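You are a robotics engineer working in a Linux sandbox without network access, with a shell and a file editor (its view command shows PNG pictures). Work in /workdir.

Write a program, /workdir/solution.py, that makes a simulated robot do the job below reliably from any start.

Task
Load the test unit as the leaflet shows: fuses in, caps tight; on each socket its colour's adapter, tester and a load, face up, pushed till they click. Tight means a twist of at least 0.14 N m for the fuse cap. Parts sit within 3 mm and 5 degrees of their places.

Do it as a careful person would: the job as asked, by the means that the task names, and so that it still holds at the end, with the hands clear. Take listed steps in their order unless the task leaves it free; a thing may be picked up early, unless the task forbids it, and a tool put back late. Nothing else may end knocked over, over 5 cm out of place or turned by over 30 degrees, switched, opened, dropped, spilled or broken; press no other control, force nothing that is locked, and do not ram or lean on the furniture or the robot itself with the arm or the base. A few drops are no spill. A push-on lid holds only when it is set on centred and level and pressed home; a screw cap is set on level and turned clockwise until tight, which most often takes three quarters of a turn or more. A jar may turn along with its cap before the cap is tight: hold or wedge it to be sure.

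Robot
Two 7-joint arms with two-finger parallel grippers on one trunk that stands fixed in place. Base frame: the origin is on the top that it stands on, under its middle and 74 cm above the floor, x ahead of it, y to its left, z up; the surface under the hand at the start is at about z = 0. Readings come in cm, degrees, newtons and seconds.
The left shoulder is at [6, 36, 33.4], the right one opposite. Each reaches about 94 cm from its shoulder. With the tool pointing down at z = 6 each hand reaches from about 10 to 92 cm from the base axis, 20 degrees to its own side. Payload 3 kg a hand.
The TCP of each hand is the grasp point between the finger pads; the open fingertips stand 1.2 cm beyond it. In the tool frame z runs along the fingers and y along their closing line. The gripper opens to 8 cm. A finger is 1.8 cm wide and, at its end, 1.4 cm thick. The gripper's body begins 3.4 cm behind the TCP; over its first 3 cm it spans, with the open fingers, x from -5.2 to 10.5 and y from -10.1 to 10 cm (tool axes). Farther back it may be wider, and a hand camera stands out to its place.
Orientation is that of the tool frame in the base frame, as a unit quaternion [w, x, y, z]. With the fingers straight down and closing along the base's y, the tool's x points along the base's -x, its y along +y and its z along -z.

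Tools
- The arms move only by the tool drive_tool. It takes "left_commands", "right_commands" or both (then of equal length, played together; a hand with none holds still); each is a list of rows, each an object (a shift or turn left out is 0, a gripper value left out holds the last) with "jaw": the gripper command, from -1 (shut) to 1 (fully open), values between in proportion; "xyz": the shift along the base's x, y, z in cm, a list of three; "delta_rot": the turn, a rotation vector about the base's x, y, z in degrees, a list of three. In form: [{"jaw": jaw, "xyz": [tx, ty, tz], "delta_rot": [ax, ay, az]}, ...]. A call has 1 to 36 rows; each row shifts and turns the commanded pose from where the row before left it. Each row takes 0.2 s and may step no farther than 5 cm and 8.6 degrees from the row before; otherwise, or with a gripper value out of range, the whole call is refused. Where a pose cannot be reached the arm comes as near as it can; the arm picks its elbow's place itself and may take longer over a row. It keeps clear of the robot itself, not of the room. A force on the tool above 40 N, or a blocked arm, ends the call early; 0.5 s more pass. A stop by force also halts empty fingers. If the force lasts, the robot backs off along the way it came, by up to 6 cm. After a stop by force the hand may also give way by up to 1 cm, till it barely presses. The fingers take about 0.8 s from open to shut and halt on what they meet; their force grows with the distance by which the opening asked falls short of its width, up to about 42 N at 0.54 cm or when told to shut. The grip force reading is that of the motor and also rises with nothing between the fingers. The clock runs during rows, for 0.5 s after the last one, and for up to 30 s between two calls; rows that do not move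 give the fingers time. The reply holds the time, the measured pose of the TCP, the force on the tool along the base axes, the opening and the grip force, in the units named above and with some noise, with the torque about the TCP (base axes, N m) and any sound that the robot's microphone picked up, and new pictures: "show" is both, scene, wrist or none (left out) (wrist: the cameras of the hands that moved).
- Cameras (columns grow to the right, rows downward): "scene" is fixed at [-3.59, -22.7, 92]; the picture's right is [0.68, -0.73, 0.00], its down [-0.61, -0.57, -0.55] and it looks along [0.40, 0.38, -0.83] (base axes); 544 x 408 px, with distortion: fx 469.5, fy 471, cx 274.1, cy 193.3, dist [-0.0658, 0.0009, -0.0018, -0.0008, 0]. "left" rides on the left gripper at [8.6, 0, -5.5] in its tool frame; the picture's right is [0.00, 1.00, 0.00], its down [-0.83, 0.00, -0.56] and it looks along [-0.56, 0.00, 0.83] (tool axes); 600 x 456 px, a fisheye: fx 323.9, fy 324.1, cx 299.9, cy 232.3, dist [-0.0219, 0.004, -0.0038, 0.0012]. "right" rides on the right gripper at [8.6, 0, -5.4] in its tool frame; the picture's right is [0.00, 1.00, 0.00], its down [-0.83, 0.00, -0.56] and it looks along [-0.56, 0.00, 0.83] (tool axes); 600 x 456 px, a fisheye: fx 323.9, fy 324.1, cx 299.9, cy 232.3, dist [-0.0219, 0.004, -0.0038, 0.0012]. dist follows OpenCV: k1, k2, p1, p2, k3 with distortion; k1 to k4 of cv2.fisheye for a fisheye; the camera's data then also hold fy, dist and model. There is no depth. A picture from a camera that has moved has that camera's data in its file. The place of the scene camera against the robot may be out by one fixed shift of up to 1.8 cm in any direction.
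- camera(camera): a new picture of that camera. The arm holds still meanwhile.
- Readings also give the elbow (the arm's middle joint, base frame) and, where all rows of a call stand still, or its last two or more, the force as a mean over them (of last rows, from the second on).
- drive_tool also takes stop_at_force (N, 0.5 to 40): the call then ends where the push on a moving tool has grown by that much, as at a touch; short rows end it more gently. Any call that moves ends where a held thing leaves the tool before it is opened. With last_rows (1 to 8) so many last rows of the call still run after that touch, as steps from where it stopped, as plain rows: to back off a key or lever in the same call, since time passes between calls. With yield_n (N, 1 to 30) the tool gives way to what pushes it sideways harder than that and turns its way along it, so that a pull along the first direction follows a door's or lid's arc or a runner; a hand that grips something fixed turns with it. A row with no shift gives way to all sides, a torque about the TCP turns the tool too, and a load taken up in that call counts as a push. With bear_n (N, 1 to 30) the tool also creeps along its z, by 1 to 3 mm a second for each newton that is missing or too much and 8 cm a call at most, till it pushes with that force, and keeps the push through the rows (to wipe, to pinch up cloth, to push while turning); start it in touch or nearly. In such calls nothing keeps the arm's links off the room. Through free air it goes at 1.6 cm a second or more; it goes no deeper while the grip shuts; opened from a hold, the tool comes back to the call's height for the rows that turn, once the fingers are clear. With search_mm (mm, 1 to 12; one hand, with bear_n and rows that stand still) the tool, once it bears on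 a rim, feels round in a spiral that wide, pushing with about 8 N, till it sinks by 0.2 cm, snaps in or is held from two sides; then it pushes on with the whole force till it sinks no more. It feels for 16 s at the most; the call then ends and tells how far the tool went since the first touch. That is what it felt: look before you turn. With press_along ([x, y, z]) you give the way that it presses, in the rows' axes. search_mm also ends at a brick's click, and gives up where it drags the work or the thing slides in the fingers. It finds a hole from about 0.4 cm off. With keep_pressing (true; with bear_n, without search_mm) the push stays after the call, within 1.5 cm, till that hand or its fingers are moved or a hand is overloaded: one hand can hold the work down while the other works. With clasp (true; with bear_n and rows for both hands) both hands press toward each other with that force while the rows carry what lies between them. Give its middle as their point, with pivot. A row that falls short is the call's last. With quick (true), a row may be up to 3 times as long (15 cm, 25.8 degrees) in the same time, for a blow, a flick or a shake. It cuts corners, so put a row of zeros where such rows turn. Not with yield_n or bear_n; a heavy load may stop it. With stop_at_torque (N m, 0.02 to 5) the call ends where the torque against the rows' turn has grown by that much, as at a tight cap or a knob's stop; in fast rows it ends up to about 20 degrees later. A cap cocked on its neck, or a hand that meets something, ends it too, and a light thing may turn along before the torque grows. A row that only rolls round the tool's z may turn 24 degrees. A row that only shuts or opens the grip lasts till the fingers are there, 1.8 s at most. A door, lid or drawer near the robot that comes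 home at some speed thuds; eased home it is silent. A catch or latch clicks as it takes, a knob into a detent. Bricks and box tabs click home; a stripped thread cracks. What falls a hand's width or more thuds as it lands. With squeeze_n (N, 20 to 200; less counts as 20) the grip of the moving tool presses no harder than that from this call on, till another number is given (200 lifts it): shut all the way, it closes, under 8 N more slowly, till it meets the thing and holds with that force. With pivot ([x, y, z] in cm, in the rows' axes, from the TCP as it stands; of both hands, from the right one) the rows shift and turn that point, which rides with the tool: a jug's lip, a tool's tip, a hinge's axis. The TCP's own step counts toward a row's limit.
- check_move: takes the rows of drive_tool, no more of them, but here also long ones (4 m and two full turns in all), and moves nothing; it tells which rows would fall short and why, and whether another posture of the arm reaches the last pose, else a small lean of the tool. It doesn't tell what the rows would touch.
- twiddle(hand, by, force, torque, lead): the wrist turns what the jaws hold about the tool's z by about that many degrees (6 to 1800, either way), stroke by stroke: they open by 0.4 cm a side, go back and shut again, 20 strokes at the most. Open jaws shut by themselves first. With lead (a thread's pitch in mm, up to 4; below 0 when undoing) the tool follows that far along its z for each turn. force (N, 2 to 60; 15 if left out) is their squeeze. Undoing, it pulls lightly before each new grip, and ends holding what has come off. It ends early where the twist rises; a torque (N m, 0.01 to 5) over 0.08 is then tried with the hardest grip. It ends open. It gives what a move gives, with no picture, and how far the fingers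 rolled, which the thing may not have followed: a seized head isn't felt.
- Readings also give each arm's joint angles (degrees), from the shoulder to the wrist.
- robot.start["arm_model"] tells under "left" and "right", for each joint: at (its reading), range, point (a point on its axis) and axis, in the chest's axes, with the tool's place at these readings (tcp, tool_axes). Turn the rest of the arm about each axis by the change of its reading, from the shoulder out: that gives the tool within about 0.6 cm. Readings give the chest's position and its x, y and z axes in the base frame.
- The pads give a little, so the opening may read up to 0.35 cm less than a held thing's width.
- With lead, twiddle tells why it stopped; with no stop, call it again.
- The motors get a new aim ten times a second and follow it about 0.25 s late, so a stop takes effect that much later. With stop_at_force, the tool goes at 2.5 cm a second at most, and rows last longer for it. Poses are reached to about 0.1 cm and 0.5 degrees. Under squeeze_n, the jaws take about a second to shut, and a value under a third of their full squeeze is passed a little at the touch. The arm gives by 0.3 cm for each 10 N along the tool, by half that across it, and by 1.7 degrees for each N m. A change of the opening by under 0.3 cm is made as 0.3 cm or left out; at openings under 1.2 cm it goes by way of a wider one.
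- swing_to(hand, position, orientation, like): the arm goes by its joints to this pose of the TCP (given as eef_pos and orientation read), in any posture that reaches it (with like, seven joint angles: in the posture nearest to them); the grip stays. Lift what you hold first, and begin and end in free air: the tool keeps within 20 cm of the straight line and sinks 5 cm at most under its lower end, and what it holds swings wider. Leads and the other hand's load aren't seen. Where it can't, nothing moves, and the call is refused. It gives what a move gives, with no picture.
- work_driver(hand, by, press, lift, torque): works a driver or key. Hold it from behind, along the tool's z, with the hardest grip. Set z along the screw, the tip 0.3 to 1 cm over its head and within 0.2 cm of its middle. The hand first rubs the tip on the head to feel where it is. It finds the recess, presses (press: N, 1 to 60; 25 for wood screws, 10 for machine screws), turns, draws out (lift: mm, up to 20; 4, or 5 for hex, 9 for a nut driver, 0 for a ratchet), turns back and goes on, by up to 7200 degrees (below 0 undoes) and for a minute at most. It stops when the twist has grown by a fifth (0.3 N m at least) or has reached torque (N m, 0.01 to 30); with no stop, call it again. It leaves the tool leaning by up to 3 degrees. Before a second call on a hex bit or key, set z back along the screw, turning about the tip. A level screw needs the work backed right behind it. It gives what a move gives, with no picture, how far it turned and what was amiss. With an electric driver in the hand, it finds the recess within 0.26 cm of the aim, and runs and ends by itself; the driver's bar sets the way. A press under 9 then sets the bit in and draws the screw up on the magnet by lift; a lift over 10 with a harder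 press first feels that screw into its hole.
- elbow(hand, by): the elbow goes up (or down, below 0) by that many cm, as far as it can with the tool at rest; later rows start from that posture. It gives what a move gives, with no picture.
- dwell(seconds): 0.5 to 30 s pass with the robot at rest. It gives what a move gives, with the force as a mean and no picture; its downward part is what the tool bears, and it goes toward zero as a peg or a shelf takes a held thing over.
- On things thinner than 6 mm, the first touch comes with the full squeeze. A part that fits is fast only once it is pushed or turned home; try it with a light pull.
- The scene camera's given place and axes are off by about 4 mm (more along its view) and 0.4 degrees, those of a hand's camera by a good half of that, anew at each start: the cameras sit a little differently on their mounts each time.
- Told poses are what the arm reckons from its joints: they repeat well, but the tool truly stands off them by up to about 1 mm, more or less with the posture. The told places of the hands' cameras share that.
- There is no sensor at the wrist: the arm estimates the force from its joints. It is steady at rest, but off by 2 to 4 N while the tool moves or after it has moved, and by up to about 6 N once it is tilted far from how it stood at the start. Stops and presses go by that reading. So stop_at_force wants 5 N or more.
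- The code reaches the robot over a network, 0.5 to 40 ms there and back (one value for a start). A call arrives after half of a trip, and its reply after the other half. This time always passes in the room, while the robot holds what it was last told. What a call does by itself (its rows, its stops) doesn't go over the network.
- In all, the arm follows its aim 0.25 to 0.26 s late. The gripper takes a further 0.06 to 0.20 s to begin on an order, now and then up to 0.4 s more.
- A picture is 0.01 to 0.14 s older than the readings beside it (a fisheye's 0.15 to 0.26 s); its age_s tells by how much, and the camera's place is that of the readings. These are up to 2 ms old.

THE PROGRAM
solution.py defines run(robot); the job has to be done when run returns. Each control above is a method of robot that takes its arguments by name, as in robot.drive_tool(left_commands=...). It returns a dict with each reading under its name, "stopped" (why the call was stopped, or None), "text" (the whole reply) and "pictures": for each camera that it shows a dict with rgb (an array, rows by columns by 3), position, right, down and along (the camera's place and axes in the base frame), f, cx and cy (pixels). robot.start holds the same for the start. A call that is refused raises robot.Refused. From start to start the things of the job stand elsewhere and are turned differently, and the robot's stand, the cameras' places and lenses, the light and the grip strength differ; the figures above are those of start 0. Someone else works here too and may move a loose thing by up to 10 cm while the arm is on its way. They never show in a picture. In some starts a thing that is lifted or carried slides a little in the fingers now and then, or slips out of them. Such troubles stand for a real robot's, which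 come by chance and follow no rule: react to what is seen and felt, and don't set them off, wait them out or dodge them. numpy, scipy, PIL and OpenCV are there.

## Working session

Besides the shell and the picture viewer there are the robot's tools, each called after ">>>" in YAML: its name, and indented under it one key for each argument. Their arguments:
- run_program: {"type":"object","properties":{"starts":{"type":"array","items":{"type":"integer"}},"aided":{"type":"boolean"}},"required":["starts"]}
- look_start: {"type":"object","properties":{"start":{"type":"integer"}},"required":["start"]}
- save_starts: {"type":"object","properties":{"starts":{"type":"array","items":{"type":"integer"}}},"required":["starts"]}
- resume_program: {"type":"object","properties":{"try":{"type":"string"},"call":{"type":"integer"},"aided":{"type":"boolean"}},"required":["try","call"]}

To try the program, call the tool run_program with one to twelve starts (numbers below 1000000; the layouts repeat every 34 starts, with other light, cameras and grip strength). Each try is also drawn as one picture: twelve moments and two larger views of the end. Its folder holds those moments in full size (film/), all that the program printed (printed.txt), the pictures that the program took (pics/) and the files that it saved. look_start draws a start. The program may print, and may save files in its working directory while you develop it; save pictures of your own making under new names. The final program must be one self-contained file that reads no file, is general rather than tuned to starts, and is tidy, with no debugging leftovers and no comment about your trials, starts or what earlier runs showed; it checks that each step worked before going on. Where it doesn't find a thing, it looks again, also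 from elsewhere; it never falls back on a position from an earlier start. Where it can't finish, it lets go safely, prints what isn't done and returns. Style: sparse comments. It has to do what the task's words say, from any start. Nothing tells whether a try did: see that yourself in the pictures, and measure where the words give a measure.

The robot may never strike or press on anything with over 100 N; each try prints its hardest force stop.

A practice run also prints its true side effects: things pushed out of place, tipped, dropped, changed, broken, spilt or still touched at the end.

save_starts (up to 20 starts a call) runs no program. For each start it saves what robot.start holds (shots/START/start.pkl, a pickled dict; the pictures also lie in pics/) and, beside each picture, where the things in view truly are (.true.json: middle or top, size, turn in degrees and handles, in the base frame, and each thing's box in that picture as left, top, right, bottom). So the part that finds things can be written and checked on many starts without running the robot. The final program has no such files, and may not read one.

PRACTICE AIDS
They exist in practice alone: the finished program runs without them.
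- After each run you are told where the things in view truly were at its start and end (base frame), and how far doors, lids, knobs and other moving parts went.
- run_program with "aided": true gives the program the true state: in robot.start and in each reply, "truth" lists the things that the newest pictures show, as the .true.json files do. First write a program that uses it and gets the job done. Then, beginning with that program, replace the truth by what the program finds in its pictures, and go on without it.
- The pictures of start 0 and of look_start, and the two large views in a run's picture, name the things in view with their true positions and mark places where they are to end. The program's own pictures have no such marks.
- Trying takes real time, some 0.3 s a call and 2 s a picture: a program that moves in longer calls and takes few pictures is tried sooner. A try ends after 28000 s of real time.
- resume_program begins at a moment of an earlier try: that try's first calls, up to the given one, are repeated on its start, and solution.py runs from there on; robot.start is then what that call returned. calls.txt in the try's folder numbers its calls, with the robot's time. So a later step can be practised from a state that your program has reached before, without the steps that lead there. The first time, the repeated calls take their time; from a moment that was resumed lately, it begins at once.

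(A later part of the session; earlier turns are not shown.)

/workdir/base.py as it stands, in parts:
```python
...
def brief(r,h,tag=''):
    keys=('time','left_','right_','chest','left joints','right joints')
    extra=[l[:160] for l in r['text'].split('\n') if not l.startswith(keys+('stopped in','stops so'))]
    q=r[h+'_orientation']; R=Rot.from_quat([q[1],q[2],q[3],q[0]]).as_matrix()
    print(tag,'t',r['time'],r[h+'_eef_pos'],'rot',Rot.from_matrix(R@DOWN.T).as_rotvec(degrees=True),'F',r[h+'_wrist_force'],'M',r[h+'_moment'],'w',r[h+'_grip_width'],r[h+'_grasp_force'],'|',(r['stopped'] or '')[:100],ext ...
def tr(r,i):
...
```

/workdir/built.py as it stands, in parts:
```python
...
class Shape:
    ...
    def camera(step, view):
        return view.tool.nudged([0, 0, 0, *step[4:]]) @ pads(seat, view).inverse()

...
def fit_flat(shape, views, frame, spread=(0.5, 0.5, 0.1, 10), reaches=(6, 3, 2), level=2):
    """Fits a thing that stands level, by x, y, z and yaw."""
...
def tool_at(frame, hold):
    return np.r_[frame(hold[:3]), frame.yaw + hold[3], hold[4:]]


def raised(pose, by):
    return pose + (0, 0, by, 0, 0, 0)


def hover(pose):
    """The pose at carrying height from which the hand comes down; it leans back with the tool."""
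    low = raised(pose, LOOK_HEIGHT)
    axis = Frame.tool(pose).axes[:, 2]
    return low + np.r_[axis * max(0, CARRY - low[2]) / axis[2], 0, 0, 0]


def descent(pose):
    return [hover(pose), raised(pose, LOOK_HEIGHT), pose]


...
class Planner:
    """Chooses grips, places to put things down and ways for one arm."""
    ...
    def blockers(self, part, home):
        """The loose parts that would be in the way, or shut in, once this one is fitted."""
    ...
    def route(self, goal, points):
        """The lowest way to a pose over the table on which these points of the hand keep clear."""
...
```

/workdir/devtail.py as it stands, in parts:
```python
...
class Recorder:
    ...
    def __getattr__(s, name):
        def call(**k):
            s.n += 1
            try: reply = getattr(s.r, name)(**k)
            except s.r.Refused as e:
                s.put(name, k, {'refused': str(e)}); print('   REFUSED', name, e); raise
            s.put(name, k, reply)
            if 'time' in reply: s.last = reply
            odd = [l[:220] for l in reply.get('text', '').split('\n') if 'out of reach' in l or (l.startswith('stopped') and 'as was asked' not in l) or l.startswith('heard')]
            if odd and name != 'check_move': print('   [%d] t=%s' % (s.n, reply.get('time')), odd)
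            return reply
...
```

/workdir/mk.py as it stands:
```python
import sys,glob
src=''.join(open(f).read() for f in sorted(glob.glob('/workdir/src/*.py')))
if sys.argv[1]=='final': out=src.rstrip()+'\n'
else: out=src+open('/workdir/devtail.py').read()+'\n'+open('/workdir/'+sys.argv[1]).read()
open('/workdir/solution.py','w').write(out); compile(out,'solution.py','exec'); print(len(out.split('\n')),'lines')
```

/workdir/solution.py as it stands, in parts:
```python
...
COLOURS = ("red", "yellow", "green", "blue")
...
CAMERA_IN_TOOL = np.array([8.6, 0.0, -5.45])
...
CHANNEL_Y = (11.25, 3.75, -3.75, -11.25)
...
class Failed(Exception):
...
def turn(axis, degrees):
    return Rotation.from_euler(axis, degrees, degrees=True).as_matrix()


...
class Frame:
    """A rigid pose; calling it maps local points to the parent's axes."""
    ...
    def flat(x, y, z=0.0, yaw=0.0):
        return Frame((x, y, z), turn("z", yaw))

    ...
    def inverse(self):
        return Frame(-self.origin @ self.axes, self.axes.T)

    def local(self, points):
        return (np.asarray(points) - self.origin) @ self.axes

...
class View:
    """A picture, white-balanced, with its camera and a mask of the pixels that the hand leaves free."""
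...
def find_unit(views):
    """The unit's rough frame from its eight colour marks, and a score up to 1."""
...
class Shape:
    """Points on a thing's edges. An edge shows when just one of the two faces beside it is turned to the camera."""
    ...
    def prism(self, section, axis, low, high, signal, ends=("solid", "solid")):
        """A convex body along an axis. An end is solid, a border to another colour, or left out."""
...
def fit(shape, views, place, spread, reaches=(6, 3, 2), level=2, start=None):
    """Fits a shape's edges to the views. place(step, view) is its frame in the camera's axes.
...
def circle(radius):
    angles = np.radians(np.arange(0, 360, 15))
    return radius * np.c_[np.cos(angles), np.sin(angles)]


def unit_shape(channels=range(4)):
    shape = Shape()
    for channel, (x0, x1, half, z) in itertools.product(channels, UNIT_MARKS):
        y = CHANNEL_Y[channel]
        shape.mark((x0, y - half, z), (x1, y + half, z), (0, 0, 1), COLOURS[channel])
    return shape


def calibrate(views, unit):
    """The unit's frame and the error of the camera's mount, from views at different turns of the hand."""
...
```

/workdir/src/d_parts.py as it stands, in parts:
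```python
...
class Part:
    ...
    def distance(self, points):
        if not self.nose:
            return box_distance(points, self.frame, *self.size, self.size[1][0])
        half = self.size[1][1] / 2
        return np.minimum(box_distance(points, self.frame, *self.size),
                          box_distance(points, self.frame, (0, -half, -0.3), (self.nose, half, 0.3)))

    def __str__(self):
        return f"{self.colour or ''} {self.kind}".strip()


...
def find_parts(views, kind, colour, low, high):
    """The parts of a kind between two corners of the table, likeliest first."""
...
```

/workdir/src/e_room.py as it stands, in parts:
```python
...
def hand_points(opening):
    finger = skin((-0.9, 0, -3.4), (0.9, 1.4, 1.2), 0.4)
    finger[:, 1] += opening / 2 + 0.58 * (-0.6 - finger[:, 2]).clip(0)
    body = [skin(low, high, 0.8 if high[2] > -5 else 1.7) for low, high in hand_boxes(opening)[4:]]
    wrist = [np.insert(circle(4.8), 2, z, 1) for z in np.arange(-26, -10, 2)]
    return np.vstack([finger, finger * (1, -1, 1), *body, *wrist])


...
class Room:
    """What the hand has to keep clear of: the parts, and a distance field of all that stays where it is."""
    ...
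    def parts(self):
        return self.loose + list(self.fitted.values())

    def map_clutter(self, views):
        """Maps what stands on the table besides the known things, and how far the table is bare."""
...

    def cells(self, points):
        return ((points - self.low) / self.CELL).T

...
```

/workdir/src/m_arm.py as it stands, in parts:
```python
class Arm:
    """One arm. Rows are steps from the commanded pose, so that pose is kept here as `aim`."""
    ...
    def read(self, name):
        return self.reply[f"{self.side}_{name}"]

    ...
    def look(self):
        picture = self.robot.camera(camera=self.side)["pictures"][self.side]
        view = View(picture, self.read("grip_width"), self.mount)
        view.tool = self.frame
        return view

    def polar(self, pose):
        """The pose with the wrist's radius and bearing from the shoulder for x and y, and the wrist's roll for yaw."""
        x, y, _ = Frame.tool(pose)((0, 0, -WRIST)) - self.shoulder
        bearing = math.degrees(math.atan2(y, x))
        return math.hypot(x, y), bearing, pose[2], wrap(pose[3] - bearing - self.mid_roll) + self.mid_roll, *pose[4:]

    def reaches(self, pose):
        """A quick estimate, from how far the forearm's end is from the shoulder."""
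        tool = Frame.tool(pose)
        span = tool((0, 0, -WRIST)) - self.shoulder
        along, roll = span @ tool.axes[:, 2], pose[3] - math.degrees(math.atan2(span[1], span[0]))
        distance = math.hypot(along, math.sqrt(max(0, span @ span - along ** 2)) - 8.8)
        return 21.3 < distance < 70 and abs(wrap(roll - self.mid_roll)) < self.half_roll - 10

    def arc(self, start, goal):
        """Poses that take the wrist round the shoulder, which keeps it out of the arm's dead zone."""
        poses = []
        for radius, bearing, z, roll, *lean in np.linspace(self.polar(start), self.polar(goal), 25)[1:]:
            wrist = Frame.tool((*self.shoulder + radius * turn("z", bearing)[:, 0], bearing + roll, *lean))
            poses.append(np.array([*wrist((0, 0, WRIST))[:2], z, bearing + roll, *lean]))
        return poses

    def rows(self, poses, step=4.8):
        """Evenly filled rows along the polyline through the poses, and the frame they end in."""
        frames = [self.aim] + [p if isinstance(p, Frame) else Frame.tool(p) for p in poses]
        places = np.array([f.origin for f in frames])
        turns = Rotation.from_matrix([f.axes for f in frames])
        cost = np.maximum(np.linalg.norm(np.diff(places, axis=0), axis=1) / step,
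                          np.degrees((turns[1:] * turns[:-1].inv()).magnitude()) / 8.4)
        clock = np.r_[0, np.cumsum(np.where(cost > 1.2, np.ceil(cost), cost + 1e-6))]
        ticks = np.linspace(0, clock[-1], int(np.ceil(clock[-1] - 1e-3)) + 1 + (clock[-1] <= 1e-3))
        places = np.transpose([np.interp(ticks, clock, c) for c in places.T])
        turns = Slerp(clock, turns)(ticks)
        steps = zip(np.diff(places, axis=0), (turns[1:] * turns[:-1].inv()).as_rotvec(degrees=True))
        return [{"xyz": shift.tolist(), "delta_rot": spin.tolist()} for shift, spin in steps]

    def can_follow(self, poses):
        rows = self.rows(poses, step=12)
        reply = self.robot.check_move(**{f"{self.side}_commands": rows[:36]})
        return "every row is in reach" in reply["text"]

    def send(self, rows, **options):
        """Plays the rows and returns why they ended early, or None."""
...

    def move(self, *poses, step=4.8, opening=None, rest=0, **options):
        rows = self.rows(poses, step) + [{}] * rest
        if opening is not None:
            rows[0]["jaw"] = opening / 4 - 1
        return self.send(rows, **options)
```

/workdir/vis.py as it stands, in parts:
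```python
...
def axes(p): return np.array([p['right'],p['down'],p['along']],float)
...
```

View /workdir/v/a.png

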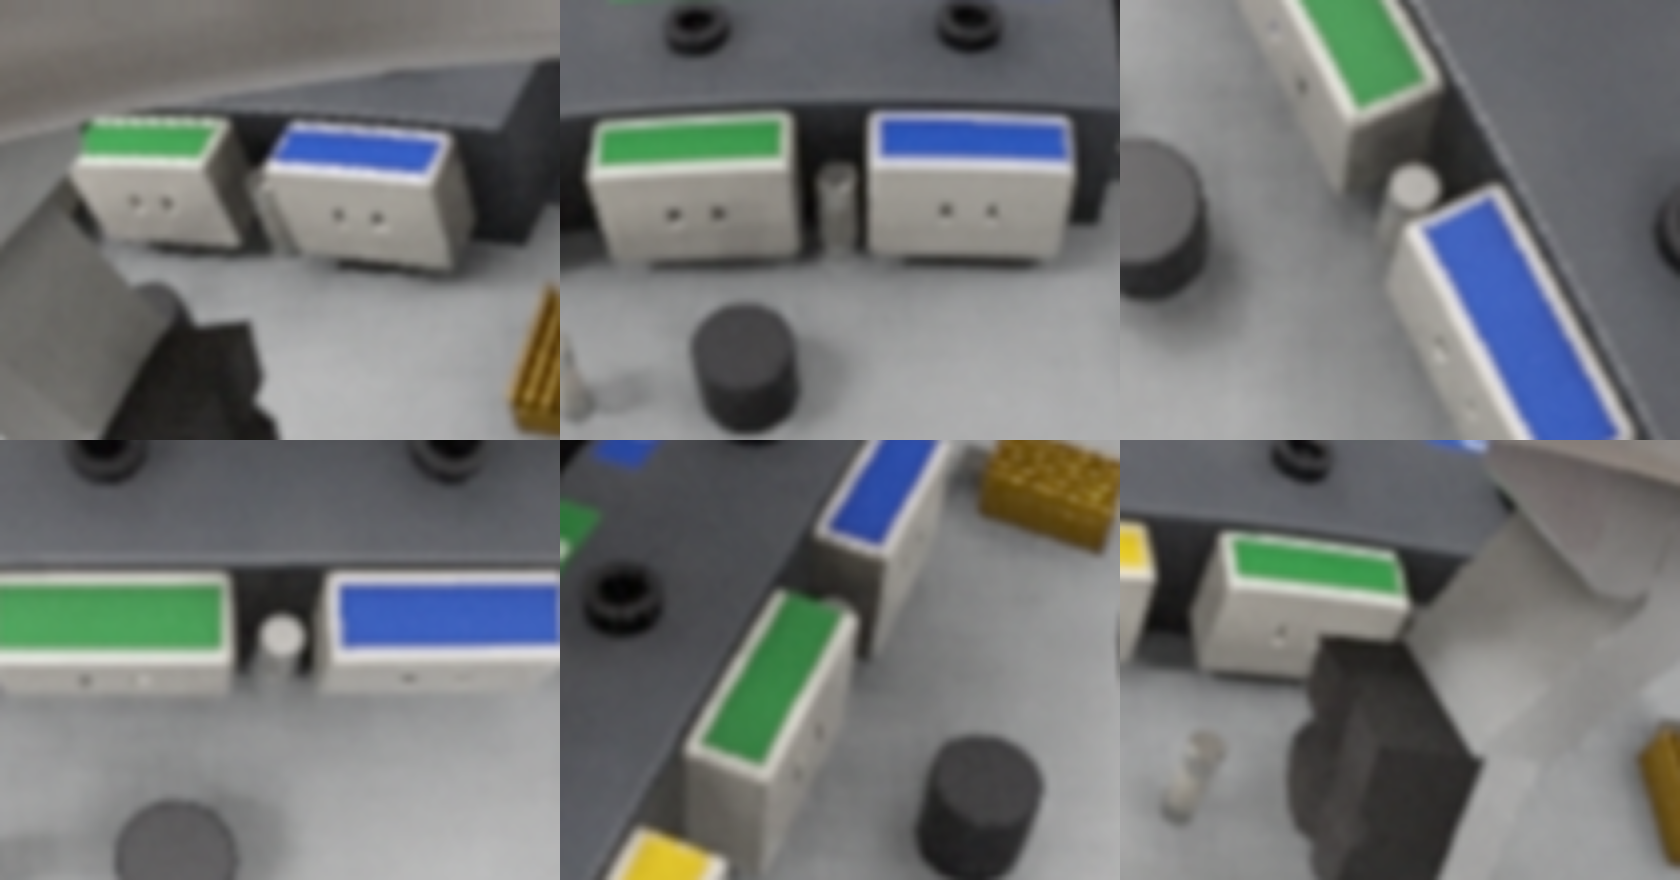

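```bash
cd /workdir; cat > src/p_job.py <<'E'
# Camera places in the unit's frame, with the hand's yaw and pitch.
SURVEY = [(-5, -30, 32, 30, 20), (-22, -28, 32, 15, 24), (-22, -9, 32, 0, 24), (-5, -14, 27, 65, 12),
          (-5, -6, 32, 0, 20), (-5, 14, 27, -65, 12), (-22, 9, 32, 0, 24), (-22, 28, 32, -15, 24),
          (-5, 30, 32, -30, 20)]
SURVEY_SHIFTS = ((0, 0, 0), (2, 5, 1), (-3, -5, 1))
PROBES = ((0, 0), (0.18, 0), (-0.18, 0), (0, 0.18), (0, -0.18))
RESTS_ON = {"cap": "fuse", "tester": "adapter", "load": "tester"}
TRIES = 5


class Job:
    def __init__(self, robot):
        self.robot, self.arms = robot, [Arm(robot, side) for side in ("left", "right")]
        self.arm = self.room = self.plan = self.held = self.hold = None
        self.surveys, self.stale, self.doubted = 0, False, []

    def check(self, stopped):
        """Whether a touch that was asked for ended the move. Any other stop is a failure."""
        if self.held and ("left the tool" in (stopped or "") or self.arm.read("grip_width") < 0.5):
            lost, self.held, self.stale = self.held, None, True
            raise Failed(f"the {lost} slipped out")
        if stopped and "asked" not in stopped:
            raise Failed(f"the arm stopped: {stopped[:60]}")
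        return bool(stopped)

    def go(self, *poses, **options):
        return self.check(self.arm.move(*poses, **options))

    def travel(self, goal, **options):
        points = hand_points(8.0 if options.get("opening") == 8 else 5.0)[::2]
        if self.held:
            points = np.vstack([points, Frame.tool(self.hold).local(self.held.points)])
        self.go(*(self.plan.route(goal, points) if self.plan else self.arm.arc(self.arm.pose, goal)), **options)

    def rise(self):
        if self.arm.pose[2] < CARRY - 1:
            self.go(*descent(self.arm.pose)[1::-1])

    def shut(self, squeeze):
        self.check(self.arm.send([{"jaw": -1}], squeeze_n=squeeze))
        return self.arm.read("grip_width")

    def let_go(self, by=1.0):
        self.held = None
        self.check(self.arm.send([{"jaw": min(8, self.arm.read("grip_width") + by) / 4 - 1}]))

    def locate(self):
        """Finds the unit, takes the arm that is nearest to it and parks the other."""
        score, unit = find_unit([View(picture) for picture in self.robot.start["pictures"].values()])
        for bearing in (40, 15, -10):
            if score > 0.2:
                break
            for arm in self.arms:
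                arm.stand_by(bearing, 20)
            scene = View(self.robot.camera(camera="scene")["pictures"]["scene"])
            score, unit = find_unit([scene] + [arm.look() for arm in self.arms])
        note("unit", score, unit.origin)  #DBG
        if score <= 0.2:
            raise Failed("the test unit was not found")
        self.arm, idle = sorted(self.arms, key=lambda arm: np.linalg.norm(arm.shoulder - unit.origin))
        idle.stand_by(35)
        self.arm.stand_by()
        for _ in SURVEY_SHIFTS:
            views = self.look_round(unit)
            found, mount, support = calibrate(views, unit)
            note("cal", found.origin, found.yaw, support)  #DBG
            if support > 0.35:
                break
        else:
            raise Failed("the test unit could not be measured")
        for view in views:
            view.camera = view.told @ mount
        self.arm.mount, self.room = mount, Room(found, self.arms)
        self.plan = Planner(self.arm, self.room)
        self.take_stock(views)

    def look_round(self, unit):
        views, shift = [], SURVEY_SHIFTS[self.surveys % len(SURVEY_SHIFTS)]
        self.surveys += 1
        for *place, yaw, pitch in SURVEY:
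            angles = unit.yaw + yaw, pitch, 0
            pose = np.r_[unit(np.add(place, shift)) - Frame.tool((0, 0, 0, *angles))(CAMERA_IN_TOOL), angles]
            if self.arm.reaches(pose):
                self.travel(pose, opening=8, rest=1)
                views.append(self.arm.look())
        return views

    def take_stock(self, views=None):
        """Finds the parts that are not fitted yet; where some are missing, it looks again from other places."""
        room = self.room
        for _ in SURVEY_SHIFTS:
            views = views or self.look_round(room.unit)
            wanted = collections.Counter((kind, COLOURS[channel] if kind in ("adapter", "tester") else None)
                                         for kind in KINDS for channel in range(4) if (kind, channel) not in room.fitted)
            corners = room.unit.origin[:2] + ((-42, -45), (22, 45))
            found = [part for sort in wanted for part in find_parts(views, *sort, *corners)]
            room.loose = []
            for part in sorted(found, key=lambda part: -part.score):
                if part.score > 0.52 and wanted[part.kind, part.colour] and room.has_place_for(part):
                    wanted[part.kind, part.colour] -= 1
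                    room.loose.append(part.settled(room.unit.yaw))
            room.map_clutter(views)
            views, self.stale = None, False
            note("stock", len(room.loose), dict(+wanted))  #DBG
            if not wanted.total():
                return

    def pick(self, part, home):
        """Takes a loose part, and tells whether it can be fitted as it is held."""
        for _ in range(8):
            grip = self.plan.grip(part, home, 45)
            if not grip:
                raise Failed(f"no room to take the {part}")
            pose = tool_at(part.frame, grip.hold)
            if self.arm.can_follow(self.arm.arc(self.arm.pose, hover(pose))[3::4] + descent(pose)[1:]):
                break
            note("unreachable", pose)  #DBG
            self.plan.avoid.append(pose)
        else:
            raise Failed(f"the {part} is out of reach")
        note("pick", part, self.room.unit.local(part.middle)[:2], grip.cost, grip.hold, grip.opening, grip.direct)  #DBG
        self.travel(hover(pose), opening=grip.opening)
        self.come_down(raised(pose, LOOK_HEIGHT), pose, 12)
        frame, support = fit_flat(part.shape, [self.arm.look()], part.frame, (0.3, 0.3, 0.07, 3), (12, 7, 4, 3, 2))
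        note("low", support, part.frame.local(frame.origin), frame.yaw - part.frame.yaw)  #DBG
        if support > 0.42:
            part.frame = frame if part.nose else Frame(frame.origin, part.frame.axes)
        elif all(np.linalg.norm(part.middle - place) > 0.7 for place in self.doubted):
            self.doubted.append(part.middle)
            self.stale = True
            raise Failed(f"the {part} is not where it was")
        pose = tool_at(part.frame, grip.hold)
        self.go(raised(pose, LOOK_HEIGHT - 0.3))
        self.come_down(pose, pose, 9)
        x, _, z = part.frame.local(self.arm.frame.origin)
        width, least = self.shut(part.squeeze), 2 * part.size[1][1]
        note("shut", width, x, z)  #DBG
        if not least - 0.35 < width < grip.opening - 0.2:
            self.stale = True
            self.let_go(grip.opening - width)
            raise Failed(f"the {part} was missed")
        yaw = 90 * round(grip.hold[3] / 90) if part.nose else 0
        self.held, self.hold = part, np.array([x, 0, z, yaw, grip.hold[4], 0])
        self.room.loose.remove(part)
        self.rise()
        return grip.direct and width < least + 0.25

    def come_down(self, pose, grasp, force):
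        if self.go(pose, stop_at_force=force, rest=1) and self.arm.frame.origin[2] > pose[2] + 0.3:
            self.plan.avoid.append(grasp)
            self.stale = True
            raise Failed("something is in the hand's way")

    def put_down(self, home):
        """Stands the held part on a free place, from where it can be taken for its home."""
        part, opening = self.held, round(min(8, self.arm.read("grip_width") + 1.2), 1)
        spot = self.plan.spot(part, self.hold, opening, home)
        if not spot:
            raise Failed(f"no free place for the {part}")
        self.travel(hover(tool_at(spot, self.hold)), rest=1)
        self.feel_hold(self.arm.look())
        pose = tool_at(spot, self.hold)
        note("put", part, self.room.unit.local(spot.origin)[:2], spot.yaw)  #DBG
        self.go(raised(pose, LOOK_HEIGHT), raised(pose, 1.2))
        self.go(raised(pose, -0.1), step=0.2, stop_at_force=6)
        self.let_go(1.2)
        part.frame = spot
        self.room.loose.append(part)
        self.rise()

    def feel_hold(self, view):
        """Measures how the part sits between the fingers, and returns how far that is from what was thought."""
        def hold(step):
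            return self.hold + (step[0], 0, step[1], 0, step[2], 0)

        tool = view.camera.inverse() @ view.tool
        step, support = fit(self.held.shape, [view], lambda step, _: tool @ Frame.tool(hold(step)).inverse(),
                            (0.2, 0.15, 3), (20, 12, 7, 4, 3, 2), 1)
        note("hand", support, step)  #DBG
        if support > 0.35:
            self.hold = hold(step)
        return step

    def sight(self, kind, channel, mark, pitch):
        """Looks down at a point of a channel. Returns the view and the part's home as this view shows it."""
        unit, height = self.room.unit, 12.5 if KINDS[kind].nose else 16
        x, _, z = Frame.tool((0, 0, height, 0, pitch, 0))(CAMERA_IN_TOOL)
        x = min(5.5, mark - x - (z - 5) * math.tan(math.radians(27 - pitch)))
        self.travel(tool_at(unit, (x, CHANNEL_Y[channel], height, 0, pitch, 0)), rest=1)
        view, near = self.arm.look(), range(max(0, channel - 1), min(4, channel + 2))
        seen, support = fit_flat(unit_shape(near), [view], unit, (0.15, 0.15, 0.1, 0.3), (8, 4, 3, 2))
        shift = unit.inverse() @ self.plan.home(kind, channel)
        note("sight", support, (unit @ shift).local((seen @ shift).origin), seen.yaw - unit.yaw)  #DBG
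        return view, (seen if support > 0.4 else unit) @ shift

    def aim(self, part, channel):
        """The held part's home, measured in the same picture as the part itself."""
        below = self.room.fitted.get((RESTS_ON.get(part.kind), channel)) if part.nose else None
        mark = self.room.unit.local(below.middle)[0] if below else 2 if part.nose else 4.2
        view, home = self.sight(part.kind, channel, mark, self.hold[4])
        self.feel_hold(view)
        if below:
            port = Frame((below.size[0][0], 0, 0))
            seen, support = fit_flat(below.shape, [view], home @ port.inverse(), (0.15, 0.1, 0.04, 1), (8, 4, 3, 2))
            note("below", support, home.local((seen @ port).origin), seen.yaw - home.yaw)  #DBG
            if support > 0.4:
                home = seen @ port
        return home

    def push(self, part, home, approach=True):
        """Brings the held part home along its way in, and tells whether it got there. If not, it backs out."""
        depth, beyond, force, slack = {"fuse": (2.3, -0.55, 7, 1.2), "cap": (1.8, 0.15, 7, 0.3)}.get(
            part.kind, (part.nose, 0.9, 24, 0.3))
        way = home.axes[:, 0] if part.nose else -home.axes[:, 2]
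        goal = tool_at(home, self.hold)

        def at(distance):
            return goal + np.r_[way * distance, 0, 0, 0]

        start = at(-depth - 0.6)
        if approach:
            self.go(raised(start, self.arm.pose[2] - start[2]), raised(start, 2.5))
            self.come_down(start, start, 10)
        self.go(at(beyond), step=0.2, stop_at_force=force)
        reached = (self.arm.frame.origin - goal[:3]) @ way
        note("push", part, home.local(self.arm.frame.origin) - self.hold[:3], self.arm.read("wrist_force"), self.arm.reply.get("heard"))  #DBG
        if part.nose and "heard" not in self.arm.reply and reached > 0.3 - depth:
            self.go(at(reached + 0.5), step=0.15, stop_at_force=10)
            reached = (self.arm.frame.origin - goal[:3]) @ way
            note("again", reached, self.arm.read("wrist_force"), self.arm.reply.get("heard"))  #DBG
        self.go(at(reached if reached > -slack else -depth - 0.6))
        return reached > -slack

    def screw(self, home):
        """Turns the cap clockwise, stroke by stroke, until two strokes running end against a rising twist."""
        upright, tight = tool_at(home, (0, 0, 2.25, 38, 0, 0)), 0
        self.go(upright - (0, 0, 0, 38, 0, 0))
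        for _ in range(24):
            self.go(upright, spin=20)
            self.shut(30)
            stopped = self.go(upright - (0, 0, 0, 76, 0, 0), spin=6 if tight else 13, stop_at_torque=0.25)
            twist = self.arm.read("moment")[2]
            trace.append("%d%s%.2f" % (upright[3] - self.arm.frame.yaw + 180 * np.sign(self.arm.frame.yaw), "!" if stopped else ":", twist))  #DBG
            tight = tight + 1 if stopped or twist > 0.27 else 0
            self.let_go()
            if tight == 2:
                break
        self.go(upright - (0, 0, 0, 38, 0, 0), spin=20)
        note("screw", " ".join(trace)); trace.clear()  #DBG
        return tight == 2

    def inspect(self, part, channel, pitch):
        """How far a fitted part is seen to lie from its home, or None if it is not seen there."""
        shape = Shape().prism(circle(0.48), 2, 2.5, 3.75, "any", (None, "solid")) if part.kind == "fuse" else part.shape
        mark = self.room.unit.local(self.plan.home(part.kind, channel)(part.centre))[0]
        view, home = self.sight(part.kind, channel, mark, pitch)
        home = home @ Frame((0, 0, -0.47 * (part.kind == "cap")))
        spread = (0.4, 0.1, 0.05, 1) if part.nose else (0.03, 0.05, 0.4, 1)
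        part.frame, support = fit_flat(shape, [view], home, spread, (10, 6, 4, 3, 2))
        note("seen", support, home.local(part.frame.origin))  #DBG
        return np.linalg.norm(part.frame.origin - home.origin) if support > 0.3 else None

    def fit_part(self, part, channel):
        home = self.plan.home(part.kind, channel)
        for other in self.plan.blockers(part, home):
            self.pick(other, None)
            self.put_down(None)
        for _ in range(3):
            if self.pick(part, home):
                break
            self.put_down(home)
        else:
            raise Failed(f"no good grip on the {part}")
        for first, second in PROBES:
            home = self.aim(part, channel) @ Frame((0, second, first) if part.nose else (first, second, 0))
            if self.push(part, home):
                break
            self.rise()
        else:
            raise Failed(f"the {part} does not go in")
        self.let_go()
        self.stale = True
        if part.kind == "cap":
            self.screw(home)
        self.rise()
        self.inspect(part, channel, self.hold[4])
        self.room.fitted[part.kind, channel], self.stale = part, False

    def choose(self, kind, channels):
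        """The part and the channel that are easiest to do next."""
        pairs = [(len(self.plan.blockers(part, self.plan.home(kind, channel))), channel, part)
                 for channel in channels for part in self.room.loose
                 if part.kind == kind and part.colour in (None, COLOURS[channel])]
        if not pairs:
            self.stale = True
            raise Failed(f"no {kind} was found")
        pairs.sort(key=lambda pair: pair[:2])
        best, limit = pairs[0], 5
        for pair in pairs:
            grip = self.plan.grip(pair[2], self.plan.home(kind, pair[1]), limit - 3 * pair[0])
            if grip:
                best, limit = pair, grip.cost + 3 * pair[0] - 0.5
        return best[2], best[1]

    def fit_all(self, kind):
        tries = {channel: 0 for channel in range(4)
                 if kind not in RESTS_ON or (RESTS_ON[kind], channel) in self.room.fitted}
        while tries:
            channels = [channel for channel in tries if tries[channel] == min(tries.values())]
            channel = channels[0]
            try:
                self.recover()
                part, channel = self.choose(kind, channels)
                self.fit_part(part, channel)
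                del tries[channel]
            except (Failed, self.robot.Refused) as why:
                print(f"{COLOURS[channel]} channel, {kind}: {why}")
                tries[channel] += 1
                if tries[channel] == TRIES:
                    del tries[channel]

    def recover(self):
        """Gets the hand up and empty, and the list of loose parts up to date."""
        self.rise()
        if self.held:
            self.put_down(None)
        if self.stale:
            self.take_stock()

    def finish(self):
        if self.room:
            self.stale = False
            self.recover()
            self.travel(tool_at(self.room.unit, (-5, 0, 30, 0, 0, 0)))


def run(robot):
    job = Job(robot)
    try:
        job.locate()
        for kind in KINDS:
            job.fit_all(kind)
    except (Failed, robot.Refused) as why:
        print("Stopped:", why)
    job.finish()
    left = [f"{kind} of the {COLOURS[channel]} channel" for kind in KINDS for channel in range(4)
            if not job.room or (kind, channel) not in job.room.fitted]
    print("Not done: " + ", ".join(left) if left else "The test unit is loaded.")
E
python3 - <<'E'
s=open('/workdir/src/m_arm.py').read()
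s=s.replace("def rows(self, poses, step=4.8):","def rows(self, poses, step=4.8, spin=8.4):").replace(".magnitude()) / 8.4)",".magnitude()) / spin)")
s=s.replace("Evenly filled rows along the polyline through the poses, and the frame they end in.","Evenly filled rows along the polyline through the poses.")
s=s.replace("[p if isinstance(p, Frame) else Frame.tool(p) for p in poses]","[Frame.tool(pose) for pose in poses]")
s=s.replace('''        return [{"xyz": shift.tolist(), "delta_rot": spin.tolist()} for shift, spin in steps]''','''        return [{"xyz": shift.tolist(), "delta_rot": angles.tolist()} for shift, angles in steps]''')
s=s.replace("rows = self.rows(poses, step=12)","rows = self.rows(poses, 15, 25)")
a=s.index("    def move(")
s=s[:a]+'''    def move(self, *poses, step=4.8, spin=8.4, opening=None, rest=0, **options):
        if spin > 8.4 and np.linalg.norm(self.aim.axes[:, 2] - Frame.tool(poses[-1]).axes[:, 2]) > 1e-4:
            spin = 8.4  # only a pure roll may be faster
        rows = self.rows(poses, step, spin) + [{}] * rest
        if opening is not None:
            rows[0]["jaw"] = opening / 4 - 1
        return self.send(rows, **options)

    def stand_by(self, bearing=None, pitch=0):
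        """Draws the hand up and in; with a bearing, it then swings that far out to its own side."""
        radius, now, *_ = self.polar(self.pose)
        way = [np.r_[self.shoulder[:2] + min(radius, 42) * turn("z", now)[:2, 0], 35, 0, 0, 0]]
        if bearing is not None:
            place = self.shoulder[:2] + 36 * turn("z", bearing * np.sign(self.shoulder[1]))[:2, 0]
            way += self.arc(way[0], np.r_[place, 38, 0, pitch, 0])
        self.move(*way, rest=1)


'''
open('/workdir/src/m_arm.py','w').write(s)
s=open('/workdir/src/d_parts.py').read()
s=s.replace('''    def __str__(self):''','''    def settled(self, yaw):
        """Puts the part on the table or on a sheet that lies there; a round one gets the given yaw."""
        x, y, z = self.frame.origin
        floor = -self.size[0][2]
        self.frame = Frame.flat(x, y, np.clip(z, floor, floor + 0.2), self.frame.yaw if self.nose else yaw)
        return self

    def __str__(self):''')
open('/workdir/src/d_parts.py','w').write(s)
s=open('/workdir/src/e_room.py').read()
s=s.replace('''    def cells(self''','''    def has_place_for(self, part):
        """Whether a part that seems to be there would stand free of the unit and the other parts."""
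        middle = part.middle[None]
        clear = ndimage.map_coordinates(self.fixed, self.cells(middle), order=1, mode="nearest")[0] > -1.5 * (not part.nose)
        return clear and all(other.distance(middle * (1, 1, 0) + (0, 0, other.middle[2]))[0] > 0.3 for other in self.parts)

    def cells(self''')
open('/workdir/src/e_room.py','w').write(s)
open('/workdir/mk.py','w').write('''import sys,glob
src=''.join(open(f).read() for f in sorted(glob.glob('/workdir/src/*.py')))
if sys.argv[1]=='final': out=''.join(l for l in src.splitlines(True) if '#DBG' not in l).rstrip()+'\\n'
else: out=src+open('/workdir/devtail.py').read()+'\\n'+open('/workdir/'+sys.argv[1]).read()
open('/workdir/solution.py','w').write(out); compile(out,'solution.py','exec'); print(len(out.split('\\n')),'lines')
''')
open('/workdir/devtail.py','a').write('''
trace=[]; REC=[None]; LOG=open('log.txt','w') if __name__!='built' else None
def _f(a):
    if isinstance(a,(float,np.floating)): return '%.2f'%a
    if isinstance(a,(np.ndarray,list,tuple)): return '['+' '.join(('%.2f'%x).rstrip('0').rstrip('.') for x in np.ravel(a))+']'
    return str(a)
def note(*a):
    r=REC[0]; LOG.write('%d %.0f '%(r.n,r.last.get('time',0))+' '.join(map(_f,a))+'\\n'); LOG.flush()
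_print=print
def print(*a):
    _print(*a); note('PRINT',*a)
_run=run
def run(robot):
    REC[0]=Recorder(robot); t0=_tm.process_time()
    try: main(REC[0])
    finally: print('end t=%s cpu=%.0f calls=%d'%(REC[0].last.get('time'),_tm.process_time()-t0,REC[0].n))
''')
s=open('/workdir/devtail.py').read()
s=s.replace(" or l.startswith('heard')]"," or (l.startswith('heard') and 'snap' not in l)]").replace("'as was asked' not in l","'asked' not in l")
open('/workdir/devtail.py','w').write(s)
E
echo 'main=_run' > full.py; python3 mk.py full.py
```

```text
1307 lines
```

>>> run_program:
  starts: [0,11]
  aided: true

```text
start 0: the program crashed; ended at 906 s after 690 calls; force stops 0; side effects: rack load2 is still touched; picture: runs/028_start0/film.png
truly, at the start (base frame, cm): cartridge fuse middle [43.7, 33.0, 1.9], turned 73.0 degrees; cartridge fuse middle [39.8, 3.7, 1.9], turned 166.0 degrees; cartridge fuse middle [36.3, 21.1, 1.9], turned -79.0 degrees; cartridge fuse middle [14.0, -1.0, 1.9], turned -179.0 degrees; power adapter middle [38.0, 39.8, 1.6], turned -85.0 degrees; usb tester middle [23.4, -12.2, 0.8], turned -78.0 degrees; load resistor middle [32.0, 10.0, 1.0], turned -114.0 degrees; fuse cap middle [18.2, 20.8, 1.4], turned -49.0 degrees; power adapter middle [28.6, 40.0, 1.6], turned -94.0 degrees; usb tester middle [22.1, 1.3, 0.8], turned -91.0 degrees; load resistor middle [37.0, -9.4, 1.0], turned -114.0 degrees; fuse cap middle [43.2, 20.6, 1.4], turned -102.0 degrees; power adapter middle [38.4, 47.0, 1.6], turned -87.0 degrees; usb tester middle [37.1, -2.0, 0.8], turned -93.0 degrees; load resistor middle [39.8, 11.8, 1.0], turned -117.0 degrees; fuse cap middle [38.9, 58.0, 1.4], turned 112.0 degrees
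truly, at the end (base frame, cm): power adapter middle [43.3, 31.3, 3.2], turned -90.0 degrees; usb tester middle [23.4, -12.2, 0.8], turned -78.0 degrees; load resistor middle [32.0, 10.0, 1.0], turned -114.0 degrees; fuse cap middle [49.7, 8.8, 7.2], turned -42.0 degrees; usb tester middle [22.1, 1.3, 0.8], turned -91.0 degrees; load resistor middle [37.0, -9.4, 1.0], turned -114.0 degrees; fuse cap middle [49.7, 16.3, 7.2], turned -101.0 degrees; power adapter middle [38.4, 47.0, 1.6], turned -87.0 degrees; usb tester middle [37.1, -2.0, 0.8], turned -93.0 degrees; load resistor middle [23.8, 8.9, 12.4], turned -68.0 degrees; fuse cap middle [49.7, 23.8, 7.2], turned 143.0 degrees; power adapter middle [29.3, 46.8, 1.6], turned -94.0 degrees; usb tester middle [47.1, -1.8, 0.8], turned -107.0 degrees; load resistor middle [55.6, -12.1, 1.0], turned -88.0 degrees; fuse cap middle [49.7, 31.3, 7.2], turned 44.0 degrees; corner peg middle [22.8, -19.1, 1.9], turned -90.0 degrees
robot_link.py", line 74, in <module>
  File "solution.py", line 1303, in run
    try: main(REC[0])
         ~~~~^^^^^^^^
  File "solution.py", line 1257, in run
    job.fit_all(kind)
    ~~~~~~~~~~~^^^^^^
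  File "solution.py", line 1229, in fit_all
    self.fit_part(part, channel)
    ~~~~~~~~~~~~~^^^^^^^^^^^^^^^
  File "solution.py", line 1182, in fit_part
    self.put_down(None)
    ~~~~~~~~~~~~~^^^^^^
  File "solution.py", line 1075, in put_down
    self.travel(hover(tool_at(spot, self.hold)), rest=1)
    ~~~~~~~~~~~^^^^^^^^^^^^^^^^^^^^^^^^^^^^^^^^^^^^^^^^^
  File "solution.py", line 948, in travel
    self.go(*(self.plan.route(goal, points) if self.plan else self.arm.arc(self.arm.pose, goal)), **options)
    ~~~~~~~^^^^^^^^^^^^^^^^^^^^^^^^^^^^^^^^^^^^^^^^^^^^^^^^^^^^^^^^^^^^^^^^^^^^^^^^^^^^^^^^^^^^^^^^^^^^^^^^^
  File "solution.py", line 942, in go
    return self.check(self.arm.move(*poses, **options))
                      ~~~~~~~~~~~~~^^^^^^^^^^^^^^^^^^^
  File "solution.py", line 746, in move
    return self.send(rows, **options)
           ~~~~~~~~~^^^^^^^^^^^^^^^^^
  File "solution.py", line 726, in send
    self.reply = self.robot.drive_tool(**{f"{self.side}_commands": chunk}, **options)
                 ~~~~~~~~~~~~~~~~~~~~~^^^^^^^^^^^^^^^^^^^^^^^^^^^^^^^^^^^^^^^^^^^^^^^
  File "solution.py", line 1286, in call
    if odd and name != 'check_move': print('   [%d] t=%s' % (s.n, reply.get('time')), odd)
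                                     ~~~~~^^^^^^^^^^^^^^^^^^^^^^^^^^^^^^^^^^^^^^^^^^^^^^^^
  File "solution.py", line 1299, in print
    _print(*a); note('PRINT',*a)
                ~~~~^^^^^^^^^^^^
  File "solution.py", line 1296, in note
    r=REC[0]; LOG.write('%d %.0f '%(r.n,r.last.get('time',0))+' '.join(map(_f,a))+'\n'); LOG.flush()
                                                              ~~~~~~~~^^^^^^^^^^^
  File "solution.py", line 1293, in _f
    if isinstance(a,(np.ndarray,list,tuple)): return '['+' '.join(('%.2f'%x).rstrip('0').rstrip('.') for x in np.ravel(a))+']'
                                                         ~~~~~~~~^^^^^^^^^^^^^^^^^^^^^^^^^^^^^^^^^^^^^^^^^^^^^^^^^^^^^^^^^
  File "solution.py", line 1293, in <genexpr>
    if isinstance(a,(np.ndarray,list,tuple)): return '['+' '.join(('%.2f'%x).rstrip('0').rstrip('.') for x in np.ravel(a))+']'
                                                                   ~~~~~~^~
TypeError: must be real number, not numpy.str_

start 11: the program crashed; ended at 297 s after 260 calls; force stops 0; side effects: rack fuse2 is still touched; picture: runs/028_start11/film.png
truly, at the start (base frame, cm): cartridge fuse middle [40.1, -10.6, 1.9], turned -105.0 degrees; cartridge fuse middle [38.8, -27.2, 1.9], turned -44.0 degrees; cartridge fuse middle [43.2, -13.7, 1.9], turned 146.0 degrees; power adapter middle [38.0, -0.2, 1.6], turned -85.0 degrees; usb tester middle [24.6, -49.9, 0.8], turned -82.0 degrees; load resistor middle [20.9, -44.0, 1.0], turned -83.0 degrees; fuse cap middle [17.6, -9.3, 1.4], turned 133.0 degrees; power adapter middle [28.6, 0.0, 1.6], turned -94.0 degrees; usb tester middle [25.6, -28.1, 0.8], turned -89.0 degrees; load resistor middle [34.0, -51.9, 1.0], turned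 -123.0 degrees; fuse cap middle [27.5, -34.5, 1.4], turned -178.0 degrees; power adapter middle [38.4, 7.0, 1.6], turned -87.0 degrees; usb tester middle [34.6, -43.0, 0.8], turned -75.0 degrees; load resistor middle [48.2, -42.2, 1.0], turned -89.0 degrees; fuse cap middle [31.7, -8.0, 1.4], turned -133.0 degrees; power adapter middle [28.4, 6.7, 1.6], turned -92.0 degrees
truly, at the end (base frame, cm): cartridge fuse middle [16.7, 1.3, 1.9], turned -74.0 degrees; cartridge fuse middle [48.1, 10.6, 11.6], turned -44.0 degrees; cartridge fuse middle [47.7, 0.9, 1.9], turned 146.0 degrees; power adapter middle [38.0, -0.2, 1.6], turned -85.0 degrees; usb tester middle [24.6, -49.9, 0.8], turned -82.0 degrees; load resistor middle [20.9, -44.0, 1.0], turned -83.0 degrees; usb tester middle [25.6, -28.1, 0.8], turned -89.0 degrees; load resistor middle [34.0, -51.9, 1.0], turned -123.0 degrees; fuse cap middle [27.5, -34.5, 1.4], turned -178.0 degrees; power adapter middle [38.4, 7.0, 1.6], turned -87.0 degrees; usb tester middle [34.6, -43.0, 0.8], turned -75.0 degrees; load resistor middle [48.2, -42.2, 1.0], turned -89.0 degrees; power adapter middle [28.4, 6.7, 1.6], turned -92.0 degrees; usb tester middle [40.6, -34.5, 0.8], turned -61.0 degrees; load resistor middle [46.8, -52.7, 1.0], turned -100.0 degrees; label feeder middle [36.1, 38.5, 3.8], turned -90.0 degrees
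_run_code
  File "solution.py", line 1303, in run
    try: main(REC[0])
         ~~~~^^^^^^^^
  File "solution.py", line 1257, in run
    job.fit_all(kind)
    ~~~~~~~~~~~^^^^^^
  File "solution.py", line 1227, in fit_all
    self.recover()
    ~~~~~~~~~~~~^^
  File "solution.py", line 1241, in recover
    self.put_down(None)
    ~~~~~~~~~~~~~^^^^^^
  File "solution.py", line 1075, in put_down
    self.travel(hover(tool_at(spot, self.hold)), rest=1)
    ~~~~~~~~~~~^^^^^^^^^^^^^^^^^^^^^^^^^^^^^^^^^^^^^^^^^
  File "solution.py", line 948, in travel
    self.go(*(self.plan.route(goal, points) if self.plan else self.arm.arc(self.arm.pose, goal)), **options)
    ~~~~~~~^^^^^^^^^^^^^^^^^^^^^^^^^^^^^^^^^^^^^^^^^^^^^^^^^^^^^^^^^^^^^^^^^^^^^^^^^^^^^^^^^^^^^^^^^^^^^^^^^
  File "solution.py", line 942, in go
    return self.check(self.arm.move(*poses, **options))
                      ~~~~~~~~~~~~~^^^^^^^^^^^^^^^^^^^
  File "solution.py", line 746, in move
    return self.send(rows, **options)
           ~~~~~~~~~^^^^^^^^^^^^^^^^^
  File "solution.py", line 726, in send
    self.reply = self.robot.drive_tool(**{f"{self.side}_commands": chunk}, **options)
                 ~~~~~~~~~~~~~~~~~~~~~^^^^^^^^^^^^^^^^^^^^^^^^^^^^^^^^^^^^^^^^^^^^^^^
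  File "solution.py", line 1286, in call
    if odd and name != 'check_move': print('   [%d] t=%s' % (s.n, reply.get('time')), odd)
                                     ~~~~~^^^^^^^^^^^^^^^^^^^^^^^^^^^^^^^^^^^^^^^^^^^^^^^^
  File "solution.py", line 1299, in print
    _print(*a); note('PRINT',*a)
                ~~~~^^^^^^^^^^^^
  File "solution.py", line 1296, in note
    r=REC[0]; LOG.write('%d %.0f '%(r.n,r.last.get('time',0))+' '.join(map(_f,a))+'\n'); LOG.flush()
                                                              ~~~~~~~~^^^^^^^^^^^
  File "solution.py", line 1293, in _f
    if isinstance(a,(np.ndarray,list,tuple)): return '['+' '.join(('%.2f'%x).rstrip('0').rstrip('.') for x in np.ravel(a))+']'
                                                         ~~~~~~~~^^^^^^^^^^^^^^^^^^^^^^^^^^^^^^^^^^^^^^^^^^^^^^^^^^^^^^^^^
  File "solution.py", line 1293, in <genexpr>
    if isinstance(a,(np.ndarray,list,tuple)): return '['+' '.join(('%.2f'%x).rstrip('0').rstrip('.') for x in np.ravel(a))+']'
                                                                   ~~~~~~^~
TypeError: must be real number, not numpy.str_
```

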